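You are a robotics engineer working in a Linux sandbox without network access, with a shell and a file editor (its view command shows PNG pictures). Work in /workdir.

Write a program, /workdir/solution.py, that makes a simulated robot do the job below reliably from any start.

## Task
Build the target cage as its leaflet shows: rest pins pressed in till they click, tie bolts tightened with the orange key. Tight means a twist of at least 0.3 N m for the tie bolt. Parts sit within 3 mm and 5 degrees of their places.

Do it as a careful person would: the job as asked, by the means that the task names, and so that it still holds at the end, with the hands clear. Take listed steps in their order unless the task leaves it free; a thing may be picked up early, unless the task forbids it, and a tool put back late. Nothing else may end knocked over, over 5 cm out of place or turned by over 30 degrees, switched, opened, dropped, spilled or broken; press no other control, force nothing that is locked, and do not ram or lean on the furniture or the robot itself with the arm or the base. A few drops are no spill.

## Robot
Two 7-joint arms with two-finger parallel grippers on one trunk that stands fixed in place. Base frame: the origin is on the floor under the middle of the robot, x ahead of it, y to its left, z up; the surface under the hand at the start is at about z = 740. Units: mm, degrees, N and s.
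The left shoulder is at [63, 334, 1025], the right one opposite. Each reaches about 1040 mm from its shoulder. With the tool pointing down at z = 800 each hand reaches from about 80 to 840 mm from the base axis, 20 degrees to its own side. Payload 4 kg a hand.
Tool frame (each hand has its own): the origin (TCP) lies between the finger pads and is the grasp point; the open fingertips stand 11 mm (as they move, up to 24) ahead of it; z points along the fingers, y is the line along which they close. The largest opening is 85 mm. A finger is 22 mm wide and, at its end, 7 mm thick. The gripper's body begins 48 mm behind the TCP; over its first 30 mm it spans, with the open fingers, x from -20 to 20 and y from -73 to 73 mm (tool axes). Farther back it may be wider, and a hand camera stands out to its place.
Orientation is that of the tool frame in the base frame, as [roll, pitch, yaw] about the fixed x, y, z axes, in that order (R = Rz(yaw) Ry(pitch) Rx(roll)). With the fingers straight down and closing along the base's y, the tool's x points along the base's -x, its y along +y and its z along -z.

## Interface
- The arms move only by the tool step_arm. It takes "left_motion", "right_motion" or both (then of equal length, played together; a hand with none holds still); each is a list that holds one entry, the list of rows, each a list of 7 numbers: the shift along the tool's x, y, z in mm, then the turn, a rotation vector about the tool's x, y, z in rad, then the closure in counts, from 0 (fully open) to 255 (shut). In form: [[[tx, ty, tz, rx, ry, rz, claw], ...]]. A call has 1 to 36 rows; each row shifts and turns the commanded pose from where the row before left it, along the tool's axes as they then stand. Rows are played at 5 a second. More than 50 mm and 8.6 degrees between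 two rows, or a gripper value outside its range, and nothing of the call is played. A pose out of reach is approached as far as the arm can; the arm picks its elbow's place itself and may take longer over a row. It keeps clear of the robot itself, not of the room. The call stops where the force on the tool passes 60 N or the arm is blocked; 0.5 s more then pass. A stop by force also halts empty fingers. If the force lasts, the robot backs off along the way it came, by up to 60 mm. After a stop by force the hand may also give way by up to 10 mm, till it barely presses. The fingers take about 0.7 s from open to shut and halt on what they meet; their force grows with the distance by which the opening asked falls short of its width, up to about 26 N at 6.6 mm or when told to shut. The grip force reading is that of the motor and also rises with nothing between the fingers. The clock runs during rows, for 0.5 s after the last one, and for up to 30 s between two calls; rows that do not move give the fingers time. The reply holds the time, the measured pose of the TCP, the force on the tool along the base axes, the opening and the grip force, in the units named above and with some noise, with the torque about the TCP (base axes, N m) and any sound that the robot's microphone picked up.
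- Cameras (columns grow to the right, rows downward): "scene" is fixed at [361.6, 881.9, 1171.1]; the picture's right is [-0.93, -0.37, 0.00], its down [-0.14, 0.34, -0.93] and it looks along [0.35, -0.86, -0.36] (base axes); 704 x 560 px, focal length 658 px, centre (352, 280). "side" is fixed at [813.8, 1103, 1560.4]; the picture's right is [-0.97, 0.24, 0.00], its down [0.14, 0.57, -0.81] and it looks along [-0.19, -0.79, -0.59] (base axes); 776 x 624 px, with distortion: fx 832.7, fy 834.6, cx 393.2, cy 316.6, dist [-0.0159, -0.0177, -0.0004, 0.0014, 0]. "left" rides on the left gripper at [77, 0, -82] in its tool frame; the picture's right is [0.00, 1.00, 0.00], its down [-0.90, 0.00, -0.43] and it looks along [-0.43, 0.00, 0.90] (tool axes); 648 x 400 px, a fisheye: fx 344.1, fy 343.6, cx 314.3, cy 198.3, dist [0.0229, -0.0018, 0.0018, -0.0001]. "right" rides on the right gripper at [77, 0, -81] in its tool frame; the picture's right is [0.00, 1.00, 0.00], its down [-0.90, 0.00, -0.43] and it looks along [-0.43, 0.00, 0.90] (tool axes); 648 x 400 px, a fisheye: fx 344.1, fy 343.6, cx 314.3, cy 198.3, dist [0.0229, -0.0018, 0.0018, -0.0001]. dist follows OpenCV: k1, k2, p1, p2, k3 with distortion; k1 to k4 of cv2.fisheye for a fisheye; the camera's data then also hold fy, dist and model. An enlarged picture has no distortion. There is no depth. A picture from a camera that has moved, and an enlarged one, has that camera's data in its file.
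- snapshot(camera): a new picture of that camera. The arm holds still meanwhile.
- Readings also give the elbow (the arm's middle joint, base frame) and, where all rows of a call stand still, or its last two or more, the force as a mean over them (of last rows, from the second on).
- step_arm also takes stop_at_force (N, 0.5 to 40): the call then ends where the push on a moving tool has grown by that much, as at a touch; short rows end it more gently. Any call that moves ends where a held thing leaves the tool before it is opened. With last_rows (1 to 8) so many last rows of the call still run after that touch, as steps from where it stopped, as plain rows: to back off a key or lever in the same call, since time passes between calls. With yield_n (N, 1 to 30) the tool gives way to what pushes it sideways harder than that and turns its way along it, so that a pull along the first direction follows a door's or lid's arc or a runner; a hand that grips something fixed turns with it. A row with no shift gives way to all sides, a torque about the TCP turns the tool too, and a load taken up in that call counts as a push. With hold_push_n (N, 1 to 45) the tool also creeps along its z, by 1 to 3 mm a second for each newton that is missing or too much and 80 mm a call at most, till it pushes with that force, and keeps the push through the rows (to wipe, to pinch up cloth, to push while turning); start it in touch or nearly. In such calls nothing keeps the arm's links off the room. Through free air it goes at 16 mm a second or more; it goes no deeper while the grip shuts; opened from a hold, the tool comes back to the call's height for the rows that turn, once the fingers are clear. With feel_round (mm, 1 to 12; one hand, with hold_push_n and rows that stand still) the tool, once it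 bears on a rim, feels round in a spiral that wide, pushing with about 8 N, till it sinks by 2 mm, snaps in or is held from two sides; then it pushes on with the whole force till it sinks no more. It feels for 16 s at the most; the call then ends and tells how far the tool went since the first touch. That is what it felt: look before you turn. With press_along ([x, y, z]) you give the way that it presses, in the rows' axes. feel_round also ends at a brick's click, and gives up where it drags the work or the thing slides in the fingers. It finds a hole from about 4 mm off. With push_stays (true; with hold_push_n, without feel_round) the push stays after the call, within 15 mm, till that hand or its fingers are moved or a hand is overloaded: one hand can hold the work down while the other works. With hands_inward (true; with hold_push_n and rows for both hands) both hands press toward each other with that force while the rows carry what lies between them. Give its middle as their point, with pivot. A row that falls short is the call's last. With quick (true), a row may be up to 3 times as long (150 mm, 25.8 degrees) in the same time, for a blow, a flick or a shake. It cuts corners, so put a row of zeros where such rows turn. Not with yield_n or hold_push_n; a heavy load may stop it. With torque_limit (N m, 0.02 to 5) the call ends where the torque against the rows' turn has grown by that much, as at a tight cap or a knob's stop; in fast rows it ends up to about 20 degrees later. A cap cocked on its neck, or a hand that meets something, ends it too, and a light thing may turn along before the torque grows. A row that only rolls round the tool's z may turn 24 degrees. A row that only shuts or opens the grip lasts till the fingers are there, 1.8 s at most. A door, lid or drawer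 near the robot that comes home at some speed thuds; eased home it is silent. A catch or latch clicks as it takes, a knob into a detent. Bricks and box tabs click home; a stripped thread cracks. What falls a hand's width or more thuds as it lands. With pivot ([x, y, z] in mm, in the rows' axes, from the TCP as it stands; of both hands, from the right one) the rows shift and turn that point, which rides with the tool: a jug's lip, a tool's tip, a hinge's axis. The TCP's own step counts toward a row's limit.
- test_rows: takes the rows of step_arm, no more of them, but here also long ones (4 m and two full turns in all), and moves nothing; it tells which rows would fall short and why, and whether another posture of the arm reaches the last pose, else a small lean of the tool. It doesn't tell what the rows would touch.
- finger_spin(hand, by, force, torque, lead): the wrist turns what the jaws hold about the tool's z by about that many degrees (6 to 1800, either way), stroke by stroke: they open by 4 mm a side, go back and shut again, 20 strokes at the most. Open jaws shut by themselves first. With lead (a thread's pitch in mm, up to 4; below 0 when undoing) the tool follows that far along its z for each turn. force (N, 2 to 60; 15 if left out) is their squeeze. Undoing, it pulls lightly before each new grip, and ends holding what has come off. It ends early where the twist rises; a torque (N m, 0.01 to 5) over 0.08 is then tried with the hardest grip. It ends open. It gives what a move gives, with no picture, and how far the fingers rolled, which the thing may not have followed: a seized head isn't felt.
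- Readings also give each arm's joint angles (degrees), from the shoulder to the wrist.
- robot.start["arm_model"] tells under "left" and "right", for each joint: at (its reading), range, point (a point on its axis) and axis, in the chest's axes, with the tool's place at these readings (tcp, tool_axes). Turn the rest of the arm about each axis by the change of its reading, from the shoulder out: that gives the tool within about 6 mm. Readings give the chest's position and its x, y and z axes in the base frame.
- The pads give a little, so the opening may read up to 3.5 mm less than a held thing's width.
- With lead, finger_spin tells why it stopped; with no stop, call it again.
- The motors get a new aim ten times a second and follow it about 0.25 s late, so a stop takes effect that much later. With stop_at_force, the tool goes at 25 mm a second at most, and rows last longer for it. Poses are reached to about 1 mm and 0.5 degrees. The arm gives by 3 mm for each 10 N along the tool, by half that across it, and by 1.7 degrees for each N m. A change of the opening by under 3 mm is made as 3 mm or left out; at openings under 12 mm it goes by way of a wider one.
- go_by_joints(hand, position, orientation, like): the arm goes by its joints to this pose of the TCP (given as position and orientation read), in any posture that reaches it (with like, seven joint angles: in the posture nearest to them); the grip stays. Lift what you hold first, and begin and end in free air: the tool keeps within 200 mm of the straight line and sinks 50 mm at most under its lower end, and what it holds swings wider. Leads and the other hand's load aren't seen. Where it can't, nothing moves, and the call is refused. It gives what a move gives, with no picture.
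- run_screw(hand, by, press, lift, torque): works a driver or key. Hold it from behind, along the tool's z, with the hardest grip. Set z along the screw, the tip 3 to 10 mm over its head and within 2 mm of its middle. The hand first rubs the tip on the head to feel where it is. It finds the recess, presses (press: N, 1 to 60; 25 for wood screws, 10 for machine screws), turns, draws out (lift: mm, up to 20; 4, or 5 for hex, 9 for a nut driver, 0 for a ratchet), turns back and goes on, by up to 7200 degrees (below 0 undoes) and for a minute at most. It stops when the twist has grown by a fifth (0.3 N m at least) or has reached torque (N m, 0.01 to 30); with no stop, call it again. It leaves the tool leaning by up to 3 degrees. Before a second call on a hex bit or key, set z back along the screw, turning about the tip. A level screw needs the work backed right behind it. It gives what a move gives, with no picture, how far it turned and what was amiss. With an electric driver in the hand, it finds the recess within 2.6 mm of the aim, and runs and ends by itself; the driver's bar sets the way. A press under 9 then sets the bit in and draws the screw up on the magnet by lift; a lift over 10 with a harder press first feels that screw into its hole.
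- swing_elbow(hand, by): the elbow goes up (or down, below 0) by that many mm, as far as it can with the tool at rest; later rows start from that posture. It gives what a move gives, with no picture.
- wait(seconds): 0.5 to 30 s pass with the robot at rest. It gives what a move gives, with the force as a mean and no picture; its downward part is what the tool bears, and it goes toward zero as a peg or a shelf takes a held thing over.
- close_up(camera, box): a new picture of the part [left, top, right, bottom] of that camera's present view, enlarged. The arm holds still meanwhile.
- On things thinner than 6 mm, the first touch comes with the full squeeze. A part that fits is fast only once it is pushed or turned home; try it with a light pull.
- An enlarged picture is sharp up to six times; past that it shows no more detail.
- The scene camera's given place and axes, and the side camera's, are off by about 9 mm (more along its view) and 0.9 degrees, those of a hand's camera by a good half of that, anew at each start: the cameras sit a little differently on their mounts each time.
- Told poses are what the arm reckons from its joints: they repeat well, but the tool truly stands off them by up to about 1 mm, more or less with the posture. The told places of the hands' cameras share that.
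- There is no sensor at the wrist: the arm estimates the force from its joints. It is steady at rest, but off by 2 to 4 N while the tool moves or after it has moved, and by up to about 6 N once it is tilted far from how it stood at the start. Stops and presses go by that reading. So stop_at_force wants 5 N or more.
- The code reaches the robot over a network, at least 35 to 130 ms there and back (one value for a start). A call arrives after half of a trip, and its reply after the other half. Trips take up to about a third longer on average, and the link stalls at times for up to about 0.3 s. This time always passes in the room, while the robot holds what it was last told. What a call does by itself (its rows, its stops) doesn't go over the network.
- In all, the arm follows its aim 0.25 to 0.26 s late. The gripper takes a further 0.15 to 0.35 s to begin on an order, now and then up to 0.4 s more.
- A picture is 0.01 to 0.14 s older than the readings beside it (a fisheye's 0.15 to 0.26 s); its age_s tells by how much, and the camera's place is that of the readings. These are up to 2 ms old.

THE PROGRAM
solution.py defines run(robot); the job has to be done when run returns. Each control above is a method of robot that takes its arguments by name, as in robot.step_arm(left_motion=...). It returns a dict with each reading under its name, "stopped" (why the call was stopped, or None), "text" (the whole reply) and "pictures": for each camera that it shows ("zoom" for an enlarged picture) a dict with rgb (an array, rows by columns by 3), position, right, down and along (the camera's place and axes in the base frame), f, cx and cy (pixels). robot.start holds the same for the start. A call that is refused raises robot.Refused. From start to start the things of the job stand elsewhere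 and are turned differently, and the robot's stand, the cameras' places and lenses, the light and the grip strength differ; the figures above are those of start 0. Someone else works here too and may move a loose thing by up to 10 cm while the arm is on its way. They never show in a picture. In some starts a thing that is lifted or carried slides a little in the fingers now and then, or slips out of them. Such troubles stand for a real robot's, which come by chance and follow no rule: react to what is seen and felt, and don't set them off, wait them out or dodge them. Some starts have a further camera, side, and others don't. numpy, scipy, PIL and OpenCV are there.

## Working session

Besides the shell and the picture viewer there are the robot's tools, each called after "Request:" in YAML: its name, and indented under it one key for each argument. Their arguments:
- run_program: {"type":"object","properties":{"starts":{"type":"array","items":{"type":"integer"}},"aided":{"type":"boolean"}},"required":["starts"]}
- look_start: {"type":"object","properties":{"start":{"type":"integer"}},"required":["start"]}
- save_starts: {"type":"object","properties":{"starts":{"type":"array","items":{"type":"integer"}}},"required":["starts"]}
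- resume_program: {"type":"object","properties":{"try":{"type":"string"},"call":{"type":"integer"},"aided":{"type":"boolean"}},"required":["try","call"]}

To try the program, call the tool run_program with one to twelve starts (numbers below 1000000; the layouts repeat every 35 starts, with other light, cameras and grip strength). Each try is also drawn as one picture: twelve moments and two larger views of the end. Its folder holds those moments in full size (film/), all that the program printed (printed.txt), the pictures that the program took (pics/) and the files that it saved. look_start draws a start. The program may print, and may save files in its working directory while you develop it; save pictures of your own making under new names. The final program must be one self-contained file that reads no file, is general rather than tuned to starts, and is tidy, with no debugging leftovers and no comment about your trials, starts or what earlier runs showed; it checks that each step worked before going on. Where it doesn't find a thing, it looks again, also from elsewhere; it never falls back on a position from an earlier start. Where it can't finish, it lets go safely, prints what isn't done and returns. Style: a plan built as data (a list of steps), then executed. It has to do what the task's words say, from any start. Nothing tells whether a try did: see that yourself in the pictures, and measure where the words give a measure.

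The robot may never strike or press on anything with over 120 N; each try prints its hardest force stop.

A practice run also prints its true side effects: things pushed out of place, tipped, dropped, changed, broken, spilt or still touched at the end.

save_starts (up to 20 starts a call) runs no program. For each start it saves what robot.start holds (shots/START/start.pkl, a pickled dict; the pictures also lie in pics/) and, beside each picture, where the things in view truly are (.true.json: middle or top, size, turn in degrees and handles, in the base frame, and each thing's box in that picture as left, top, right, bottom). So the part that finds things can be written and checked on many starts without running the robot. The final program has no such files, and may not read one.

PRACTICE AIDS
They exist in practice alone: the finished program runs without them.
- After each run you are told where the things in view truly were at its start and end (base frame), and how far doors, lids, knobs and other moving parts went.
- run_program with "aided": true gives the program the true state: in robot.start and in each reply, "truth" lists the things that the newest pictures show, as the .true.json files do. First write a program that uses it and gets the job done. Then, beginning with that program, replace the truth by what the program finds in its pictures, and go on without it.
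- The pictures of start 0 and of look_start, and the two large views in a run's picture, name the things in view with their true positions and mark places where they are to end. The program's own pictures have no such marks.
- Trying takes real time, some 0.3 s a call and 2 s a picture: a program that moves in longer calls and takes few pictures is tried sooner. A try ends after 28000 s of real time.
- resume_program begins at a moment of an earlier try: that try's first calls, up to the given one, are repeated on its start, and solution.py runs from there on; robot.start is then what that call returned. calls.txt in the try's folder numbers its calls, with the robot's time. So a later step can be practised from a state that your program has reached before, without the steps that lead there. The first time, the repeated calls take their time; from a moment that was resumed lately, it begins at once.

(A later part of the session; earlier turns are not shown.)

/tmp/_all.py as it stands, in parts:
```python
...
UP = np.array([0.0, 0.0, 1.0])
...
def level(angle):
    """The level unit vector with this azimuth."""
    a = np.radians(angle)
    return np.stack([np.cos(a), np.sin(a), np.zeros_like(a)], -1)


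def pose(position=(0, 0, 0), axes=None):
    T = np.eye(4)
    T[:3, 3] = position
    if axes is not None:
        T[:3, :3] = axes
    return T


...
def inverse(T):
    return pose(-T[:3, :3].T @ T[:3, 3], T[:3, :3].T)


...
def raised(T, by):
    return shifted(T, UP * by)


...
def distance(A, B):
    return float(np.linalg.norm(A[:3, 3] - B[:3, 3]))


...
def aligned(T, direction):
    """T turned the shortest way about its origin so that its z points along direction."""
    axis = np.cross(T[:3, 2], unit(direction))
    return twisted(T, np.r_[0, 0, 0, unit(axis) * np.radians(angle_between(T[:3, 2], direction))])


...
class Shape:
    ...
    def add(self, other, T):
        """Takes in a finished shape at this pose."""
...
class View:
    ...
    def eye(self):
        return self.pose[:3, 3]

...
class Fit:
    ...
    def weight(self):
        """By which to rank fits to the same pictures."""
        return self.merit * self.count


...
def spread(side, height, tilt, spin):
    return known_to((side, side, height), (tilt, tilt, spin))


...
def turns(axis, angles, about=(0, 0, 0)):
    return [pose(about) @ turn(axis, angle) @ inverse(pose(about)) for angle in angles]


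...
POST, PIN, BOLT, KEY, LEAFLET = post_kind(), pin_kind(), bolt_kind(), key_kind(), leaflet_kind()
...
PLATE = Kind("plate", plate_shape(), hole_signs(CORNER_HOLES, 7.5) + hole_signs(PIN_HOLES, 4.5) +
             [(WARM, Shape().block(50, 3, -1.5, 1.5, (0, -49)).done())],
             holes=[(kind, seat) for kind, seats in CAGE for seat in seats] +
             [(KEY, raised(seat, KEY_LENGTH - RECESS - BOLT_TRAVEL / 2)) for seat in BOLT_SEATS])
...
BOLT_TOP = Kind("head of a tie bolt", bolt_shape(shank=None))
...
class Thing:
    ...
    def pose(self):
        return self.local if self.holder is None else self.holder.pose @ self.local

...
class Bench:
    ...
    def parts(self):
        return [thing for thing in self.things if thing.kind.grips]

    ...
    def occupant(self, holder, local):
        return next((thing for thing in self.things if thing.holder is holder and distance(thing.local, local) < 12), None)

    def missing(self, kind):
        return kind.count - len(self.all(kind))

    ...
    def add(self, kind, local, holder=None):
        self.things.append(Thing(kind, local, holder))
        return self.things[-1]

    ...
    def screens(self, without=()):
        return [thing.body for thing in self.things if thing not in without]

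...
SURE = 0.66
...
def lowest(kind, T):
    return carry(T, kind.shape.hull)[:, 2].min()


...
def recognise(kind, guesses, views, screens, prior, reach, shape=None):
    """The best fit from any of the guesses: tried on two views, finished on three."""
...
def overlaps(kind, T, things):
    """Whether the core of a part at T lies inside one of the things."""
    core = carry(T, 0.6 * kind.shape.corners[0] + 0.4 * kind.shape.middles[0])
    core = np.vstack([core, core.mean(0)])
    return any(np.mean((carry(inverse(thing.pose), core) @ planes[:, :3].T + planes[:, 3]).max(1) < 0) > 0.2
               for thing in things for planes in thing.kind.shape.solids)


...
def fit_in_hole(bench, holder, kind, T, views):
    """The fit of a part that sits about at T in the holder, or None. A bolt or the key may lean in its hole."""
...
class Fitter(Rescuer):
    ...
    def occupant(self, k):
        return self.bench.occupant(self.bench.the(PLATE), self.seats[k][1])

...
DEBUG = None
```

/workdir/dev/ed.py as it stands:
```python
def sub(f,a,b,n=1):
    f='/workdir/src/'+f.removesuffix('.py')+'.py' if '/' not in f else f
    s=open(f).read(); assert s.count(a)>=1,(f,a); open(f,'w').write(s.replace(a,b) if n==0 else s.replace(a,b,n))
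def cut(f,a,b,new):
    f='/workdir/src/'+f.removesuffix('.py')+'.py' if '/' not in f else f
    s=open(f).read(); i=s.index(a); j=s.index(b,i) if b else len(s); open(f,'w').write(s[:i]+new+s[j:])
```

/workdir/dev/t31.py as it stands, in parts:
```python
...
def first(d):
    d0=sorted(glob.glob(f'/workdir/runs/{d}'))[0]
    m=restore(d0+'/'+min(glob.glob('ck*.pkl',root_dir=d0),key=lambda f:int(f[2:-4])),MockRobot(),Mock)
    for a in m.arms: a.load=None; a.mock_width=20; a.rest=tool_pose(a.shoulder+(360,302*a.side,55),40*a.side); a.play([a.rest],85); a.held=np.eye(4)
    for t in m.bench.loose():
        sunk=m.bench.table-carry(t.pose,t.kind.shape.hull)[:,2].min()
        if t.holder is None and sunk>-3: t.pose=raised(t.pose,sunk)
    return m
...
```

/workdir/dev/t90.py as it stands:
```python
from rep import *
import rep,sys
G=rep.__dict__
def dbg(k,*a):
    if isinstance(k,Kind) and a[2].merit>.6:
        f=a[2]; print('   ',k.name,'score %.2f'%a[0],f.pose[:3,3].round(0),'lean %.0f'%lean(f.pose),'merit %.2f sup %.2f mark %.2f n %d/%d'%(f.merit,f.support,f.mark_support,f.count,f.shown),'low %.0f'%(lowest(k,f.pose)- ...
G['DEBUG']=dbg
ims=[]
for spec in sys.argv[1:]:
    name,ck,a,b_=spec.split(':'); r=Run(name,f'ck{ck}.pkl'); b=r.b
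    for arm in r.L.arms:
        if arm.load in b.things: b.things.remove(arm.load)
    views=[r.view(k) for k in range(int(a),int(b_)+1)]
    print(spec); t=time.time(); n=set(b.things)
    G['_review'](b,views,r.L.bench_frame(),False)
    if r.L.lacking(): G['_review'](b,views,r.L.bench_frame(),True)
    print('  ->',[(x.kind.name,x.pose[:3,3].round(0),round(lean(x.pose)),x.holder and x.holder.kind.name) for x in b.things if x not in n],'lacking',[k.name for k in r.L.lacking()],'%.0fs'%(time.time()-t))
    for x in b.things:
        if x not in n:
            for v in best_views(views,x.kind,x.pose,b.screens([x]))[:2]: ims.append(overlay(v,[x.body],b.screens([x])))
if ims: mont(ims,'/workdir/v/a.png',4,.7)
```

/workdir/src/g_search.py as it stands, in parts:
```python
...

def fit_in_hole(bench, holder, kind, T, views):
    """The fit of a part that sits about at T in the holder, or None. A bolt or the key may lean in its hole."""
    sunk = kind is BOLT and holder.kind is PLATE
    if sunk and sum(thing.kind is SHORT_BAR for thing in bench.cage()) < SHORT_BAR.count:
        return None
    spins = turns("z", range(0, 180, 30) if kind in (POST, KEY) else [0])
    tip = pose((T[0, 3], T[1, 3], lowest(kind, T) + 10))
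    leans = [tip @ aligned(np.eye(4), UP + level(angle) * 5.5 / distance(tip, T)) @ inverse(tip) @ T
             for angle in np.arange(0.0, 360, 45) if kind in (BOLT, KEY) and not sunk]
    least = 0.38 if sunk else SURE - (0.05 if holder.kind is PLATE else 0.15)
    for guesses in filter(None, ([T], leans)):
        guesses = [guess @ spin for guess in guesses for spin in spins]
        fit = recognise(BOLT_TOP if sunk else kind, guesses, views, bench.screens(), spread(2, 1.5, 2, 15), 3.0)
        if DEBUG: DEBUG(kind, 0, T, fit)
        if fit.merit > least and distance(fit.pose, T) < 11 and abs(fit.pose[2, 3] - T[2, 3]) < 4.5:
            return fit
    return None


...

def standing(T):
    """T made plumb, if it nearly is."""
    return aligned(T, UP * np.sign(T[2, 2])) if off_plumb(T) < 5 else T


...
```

```bash
cd /workdir/dev; cat > p.py <<'E'
from ed import *
cut('g_search','def fit_in_hole','def standing','''def fit_in_hole(bench, holder, kind, local, views):
    """The fit of a part that sits about at this pose in the holder, or None. A bolt or the key may lean in its hole."""
    T, sunk = holder.pose @ local, kind is BOLT and holder.kind is PLATE
    if bench.occupant(holder, local) or overlaps(kind, T, bench.parts()) != sunk:
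        return None
    spins = turns("z", range(0, 180, 30) if kind in (POST, KEY) else [0])
    tip = pose((T[0, 3], T[1, 3], lowest(kind, T) + 10))
    leans = [tip @ aligned(np.eye(4), UP + level(angle) * 5.5 / distance(tip, T)) @ inverse(tip) @ T
             for angle in np.arange(0.0, 360, 45) if kind in (BOLT, KEY) and not sunk]
    least = 0.38 if sunk else SURE - (0.05 if holder.kind is PLATE else 0.15)
    for guesses in filter(None, ([T], leans)):
        guesses = [guess @ spin for guess in guesses for spin in spins]
        fit = recognise(BOLT_TOP if sunk else kind, guesses, views, bench.screens(), spread(2, 1.5, 2, 15), 3.0)
        if DEBUG: DEBUG(kind, 0, T, fit)
        if fit.merit > least and distance(fit.pose, T) < 11 and abs(fit.pose[2, 3] - T[2, 3]) < 4.5:
            return fit
    return None


def find_in_holes(bench, holder, views):
    """Adds the missing parts that sit in the holder, the plainest to see first."""
    found = [(fit, kind, local) for kind, local in holder.kind.holes
             if bench.missing(kind) and (fit := fit_in_hole(bench, holder, kind, local, views))]
    for fit, kind, local in sorted(found, key=lambda entry: -entry[0].weight()):
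        if bench.missing(kind):
            seen = inverse(holder.pose) @ fit.pose
            bench.add(kind, local if kind is PIN else raised(seen, (local - seen)[2, 3] * (holder.kind is not PLATE)), holder)


''')
E
python p.py; sed -i 's/a\[2\].merit>.6/a[2].merit>.35 and a[0]==0/' t90.py
python t90.py 025_start11:531:131:134 025_start10:626:161:164 025_start10:707:185:188 | cut -c1-200; head -30 t21.py; head -40 t45.py
```

```text
025_start11:531:131:134
    tie bolt score 0.00 [ 679. -272.  886.] lean 2 merit 0.88 sup 0.88 mark 0.88 n 78/89 low 5
    tie bolt score 0.00 [ 672. -209.  886.] lean 0 merit 0.60 sup 0.74 mark 0.32 n 85/115 low 5
  -> [('tie bolt', array([ 679., -272.,  886.]), 2, 'rack')] lacking [] 1s
025_start10:626:161:164
    tie bolt score 0.00 [734.  72. 888.] lean 0 merit 0.50 sup 0.57 mark 0.37 n 180/316 low 7
  -> [('tie bolt', array([734.,  72., 888.]), 0, 'plate')] lacking [] 2s
025_start10:707:185:188
    tie bolt score 0.00 [734.  72. 888.] lean 0 merit 0.58 sup 0.60 mark 0.55 n 189/316 low 7
  -> [('tie bolt', array([734.,  72., 888.]), 0, 'plate')] lacking [] 2s
from rep import *
import rep
for name in sys.argv[1:]:
    r=Run(name); V=[r.view(k) for k in range(min(32,len(r.views))) if r.views[k][3]>80]; V=[v for v in V if v.lens is not None][:10]
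    b=Bench(); b.table=r.b.table; b.add(PLATE,r.L.home); log=[]
    def D(k,*a):
        if isinstance(k,Kind) and a[0]: log.append((k,a[0],a[2]))
        if k=='tray': print('tray %.2f'%a[0],a[1],end=' ')
    rep.DEBUG=D
    for th in (False,True):
        t0=time.time(); review(b,V,r.L.bench_frame(),th); miss={k.name:b.missing(k) for k in (RACK,LEAFLET,STAND,TRAY,*PARTS) if b.missing(k)}
        print(name,th,miss,'%.0fs'%(time.time()-t0),end=' | ')
        if not miss: break
    T=[np.array(t['centre']) for t in lay.things(r.n%35) if 'post' in t['name']]
    print('posts',[(int(off_plumb(t.pose)),round(float(min(np.linalg.norm(t.pose[:3,3]-c) for c in T)),1)) for t in b.all(POST) if off_plumb(t.pose)>0 or min(np.linalg.norm(t.pose[:3,3]-c) for c in T)>3.5],flush=True)
from t31 import *
def last(d):
    m=restore(glob.glob(f'/workdir/runs/{d}')[0]+'/bench.pkl',MockRobot(),Mock); m.loud,m.n,m.slides,m.costs,m.bad_takes=2,0,[],[],[]; rep.DEBUG=None
    for a in m.arms: a.load=None; a.mock_width=20; a.play([a.rest],85); a.held=np.eye(4)
    return m
def why(m,th):
    b=m.bench; ways=ways_to_take(th.kind,th.pose); rel=b.relief([th]); takes=np.array([w[1] for w in ways]).reshape(-1,4,4); room=np.array([room_cost(rel,w[1],w[0].grip.width,NARROW_PLAY) for w in ways])
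    print(th.kind.name,th.pose[:3,3].round(),'lean %.0f az %.0f'%(lean(th.pose),azimuth(th.pose[:3,2])),th.holder and th.holder.kind.name,'ways',len(ways)); print('  room',rng(takes,ways,np.isfinite(room)))
    for a in m.usable: print('  ',a.name,rng(takes,ways,np.isfinite(posture_costs(a,takes,45))))
if __name__=='__main__':
    ims=[]
    for d,kind in (('023_start35',KEY),('023_start37',BOLT)):
        m=last(d); ims.append(plan_view(m,sc=.9))
        for th in m.bench.all(kind):
            if th.holder is None or kind is KEY: why(m,th)
    mont(ims,'/workdir/v/a.png',2,1)
```

```bash
cd /workdir; ls; wc -l src/*; cat dev/b.sh; cat dev/e9.py; cat dev/hook.py; cat dev/mk.sh
```

```text
dev
pics
runs
shots
solution.py
src
start0
v
   123 src/a_geometry.py
   249 src/b_shapes.py
   334 src/c_vision.py
   205 src/d_arms.py
   263 src/e_bench.py
    80 src/f_routes.py
   243 src/g_search.py
   202 src/h_moves.py
   226 src/i_looking.py
   391 src/j_handling.py
   103 src/k_choosing.py
    97 src/l_sliding.py
   204 src/m_rescue.py
   188 src/n_fitting.py
    57 src/o_plan.py
     2 src/z_debug.py
  2967 total
#!/bin/bash
cd /workdir; cat src/*.py dev/hook.py dev/$1.py > solution.py
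if [ -n "$2" ]; then sed -i "s#^RESUME=None#RESUME='/workdir/runs/$2'#" solution.py; fi
python3 -c "
OFFLINE=1
exec(open('solution.py').read())"; python3 -m pyflakes solution.py 2>/dev/null | head
def run(robot):
    robot=_Spy(robot)
    b=restore(RESUME,robot,Fitter) if RESUME else Fitter(robot)
    if RESUME: _ST['troubles']=0
    try:
        left=execute(b,make_plan(b))
        if left: say('GIVE UP',left[0].title,loud=True)
        b.withdraw()
    except Trouble as t: say('GIVE UP',t,loud=True)
    finally: dump(b,'bench.pkl'); say('end',loud=True)
RESUME=None
MAXT=14

import pickle as _pk, time as _tm, io as _io
_T0=_tm.time()
def _f(a,n=1): return np.round(np.asarray(a,float),n).tolist()
_LOG=open('log.txt','w') if 'OFFLINE' not in globals() else None
_ST=dict(calls=0,t=0,views=[])
def say(*a,loud=False):
    s=f'[{_tm.time()-_T0:4.0f}|{_tm.process_time():4.0f}|t{_ST["t"]:.0f}|c{_ST["calls"]}|v{len(_ST["views"])-1}] '+' '.join(str(x) for x in a)
    if _LOG: _LOG.write(s+'\n'); _LOG.flush()
    if loud or not _LOG: print(s,flush=True)
_B=[]
def _dbg(k,*a):
    if k=='seat':
        arm,c,T,d=a; say('seat',arm.name,_f(c[:3,3]),_f(np.degrees(twist_between(np.eye(4),c)[3:]),2),'plate',_f(T[:3,3]),_f(yaw_of(T)),_f(lean(T),2),'off',_f(arm.offset),_f(d))
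    elif k=='sight': a[0].merit<.9 and say('sight %.2f'%a[0].merit,a[0].count,_f(a[0].pose[:3,3]))
    elif k=='step': _ST['b']=None; _B[:]=[a[1]]; dump(a[1],f'ck{_ST["calls"]}.pkl'); say('STEP',a[0])
    elif k=='ck': dump(_B[0],f'ck{_ST["calls"]}.pkl'); say('CK')
    elif k=='check' and a[2]>.7: pass
    elif k=='trouble':
        say('TROUBLE',a[0],'' if isinstance(a[0],Trouble) else 'EXC '+''.join(__import__('traceback').format_exception(a[0]))); _B.append(1)
        _ST['troubles']=_ST.get('troubles',0)+1
        if _ST['troubles']>MAXT: raise Trouble('dev stop')
    elif isinstance(k,str):
        if len(a)>2 and isinstance(a[-2],Shape):
            sh,T=a[-2:]; a=a[:-2]; n=len(_ST['views'])-1
            if k!='holder': _ST.setdefault('fits',[]).append((n-(k=='inspect' and _ST.get('two',0)==n),k,a[0],T))
            else: _ST['two']=n; _ST.setdefault('fits',[]).append((n,k,(a[0],[(x.name,l) for x,l in _B[0].bench.contents(_B[0].bench.the(_KINDS[a[0]]))]),T))
            c=carry(T,(sh.hull.max(0)+sh.hull.min(0))/2 if k!='holder' else (0,0,-7)); tr=[t for t in _ST.get('truth',[]) if np.linalg.norm(t['centre']-c)<25]
            if tr:
                t=min(tr,key=lambda t:np.linalg.norm(t['centre']-c)); a=(*a,'| err',_f(c-t['centre']),t['yaw'],t['tilt'])
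        say(k,*[_f(x,2) if isinstance(x,(np.ndarray,float,np.floating)) else x for x in a])
DEBUG=_dbg
_look=Arm.look
def look(self,points=None):
    v=_look(self,points); _ST['views'].append((self.name,v.pose,v.screens[0][1],self.opening,_ST['calls'])); return v
Arm.look=look
_review=review
def review(bench,views,outward,thorough):
    _review(bench,views,outward,thorough); say('review',len(views),thorough,{k.name:bench.missing(k) for k in (RACK,LEAFLET,STAND,*PARTS) if bench.missing(k)})
_KINDS={k.name:k for k in (PLATE,RACK,STAND,TRAY,LEAFLET,UNSEEN,*PARTS)}
class _Spy:
    def __init__(s,r): s._r=r; s.start=r.start; s.Refused=r.Refused
    def __getattr__(s,n):
        f=getattr(s._r,n)
        def g(*a,**k):
            _ST['calls']+=1; r=f(*a,**k); _ST['t']=r.get('t',_ST['t'])
            if r.get('truth'): _ST['truth']=r['truth']['things'] if isinstance(r['truth'],dict) else r['truth']
            if r.get('heard') or (r.get('stopped') and 'stop_at_force' not in k): say('  !',n,r.get('heard'),r.get('stopped'))
            if n=='test_rows' and 'every row is in reach' not in r['text']: say('  test_rows:',r['text'][:130].replace('\n',' | '))
            return r
        return g
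class _P(_pk.Pickler):
    def persistent_id(s,o):
        if isinstance(o,Kind): return ('kind',o.name)
        if isinstance(o,_Spy): return ('robot',)
        if isinstance(o,View): return ('view',{k:v for k,v in o.__dict__.items() if k in('pose','focal','centre','lens','size')})
        if isinstance(o,Thing) : return ('thing',id(o),o.__dict__) if id(o) not in s.seen and not s.seen.add(id(o)) else ('thing',id(o),None)
        if isinstance(o,(Arm,Bench)): return ('obj',type(o).__name__,id(o),o.__dict__ if id(o) not in s.seen and not s.seen.add(id(o)) else None)
def dump(b,name):
    for a in b.arms: a.reading={k:v for k,v in a.reading.items() if k!='pictures'}
    with open(name,'wb') as f: p=_P(f); p.seen=set(); p.dump(({k:v for k,v in b.__dict__.items() if k not in('efforts','seats')},_ST))
def restore(name,robot,cls):
    objs={}
    class U(_pk.Unpickler):
        def persistent_load(s,i):
            if i[0]=='kind': return _KINDS[i[1]]
            if i[0]=='robot': return robot
            if i[0]=='view': v=View.__new__(View); v.__dict__.update(i[1]); v.screens=[]; return v
            c,k,d=(Thing,i[1],i[2]) if i[0]=='thing' else (globals()[i[1]],i[2],i[3])
            o=objs.setdefault(k,c.__new__(c))
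            if d is not None: o.__dict__.update(d)
            return o
    d,st=U(open(name,'rb')).load(); b=cls.__new__(cls); b.__dict__.update(d); b.efforts={}; b.__dict__.pop('seats',0); b.__dict__.setdefault('is_sure',True); b.bench.__dict__.setdefault('border',ConvexHull(np.vstack(b.bench.ground)[:,:2]).equations if getattr(b.bench,'ground',0) else None); _ST.update(st); return b
#!/bin/bash
cd /workdir/dev; L=${1:-1}; shift
A=("$@"); [ ${#A[@]} = 0 ] && A=(019_start{42,24,3,1} 018_start0 020_start{2,5,6,9,12,15,17,18,20,28,33})
n=${#A[@]}; h=$(((n+1)/2))
(python3 mock.py $L "${A[@]:0:h}" > /tmp/m1 2>&1 & python3 mock.py $L "${A[@]:h}" > /tmp/m2 2>&1; wait); cat /tmp/m1 /tmp/m2 | grep -v "^    slide\|^    key"
```

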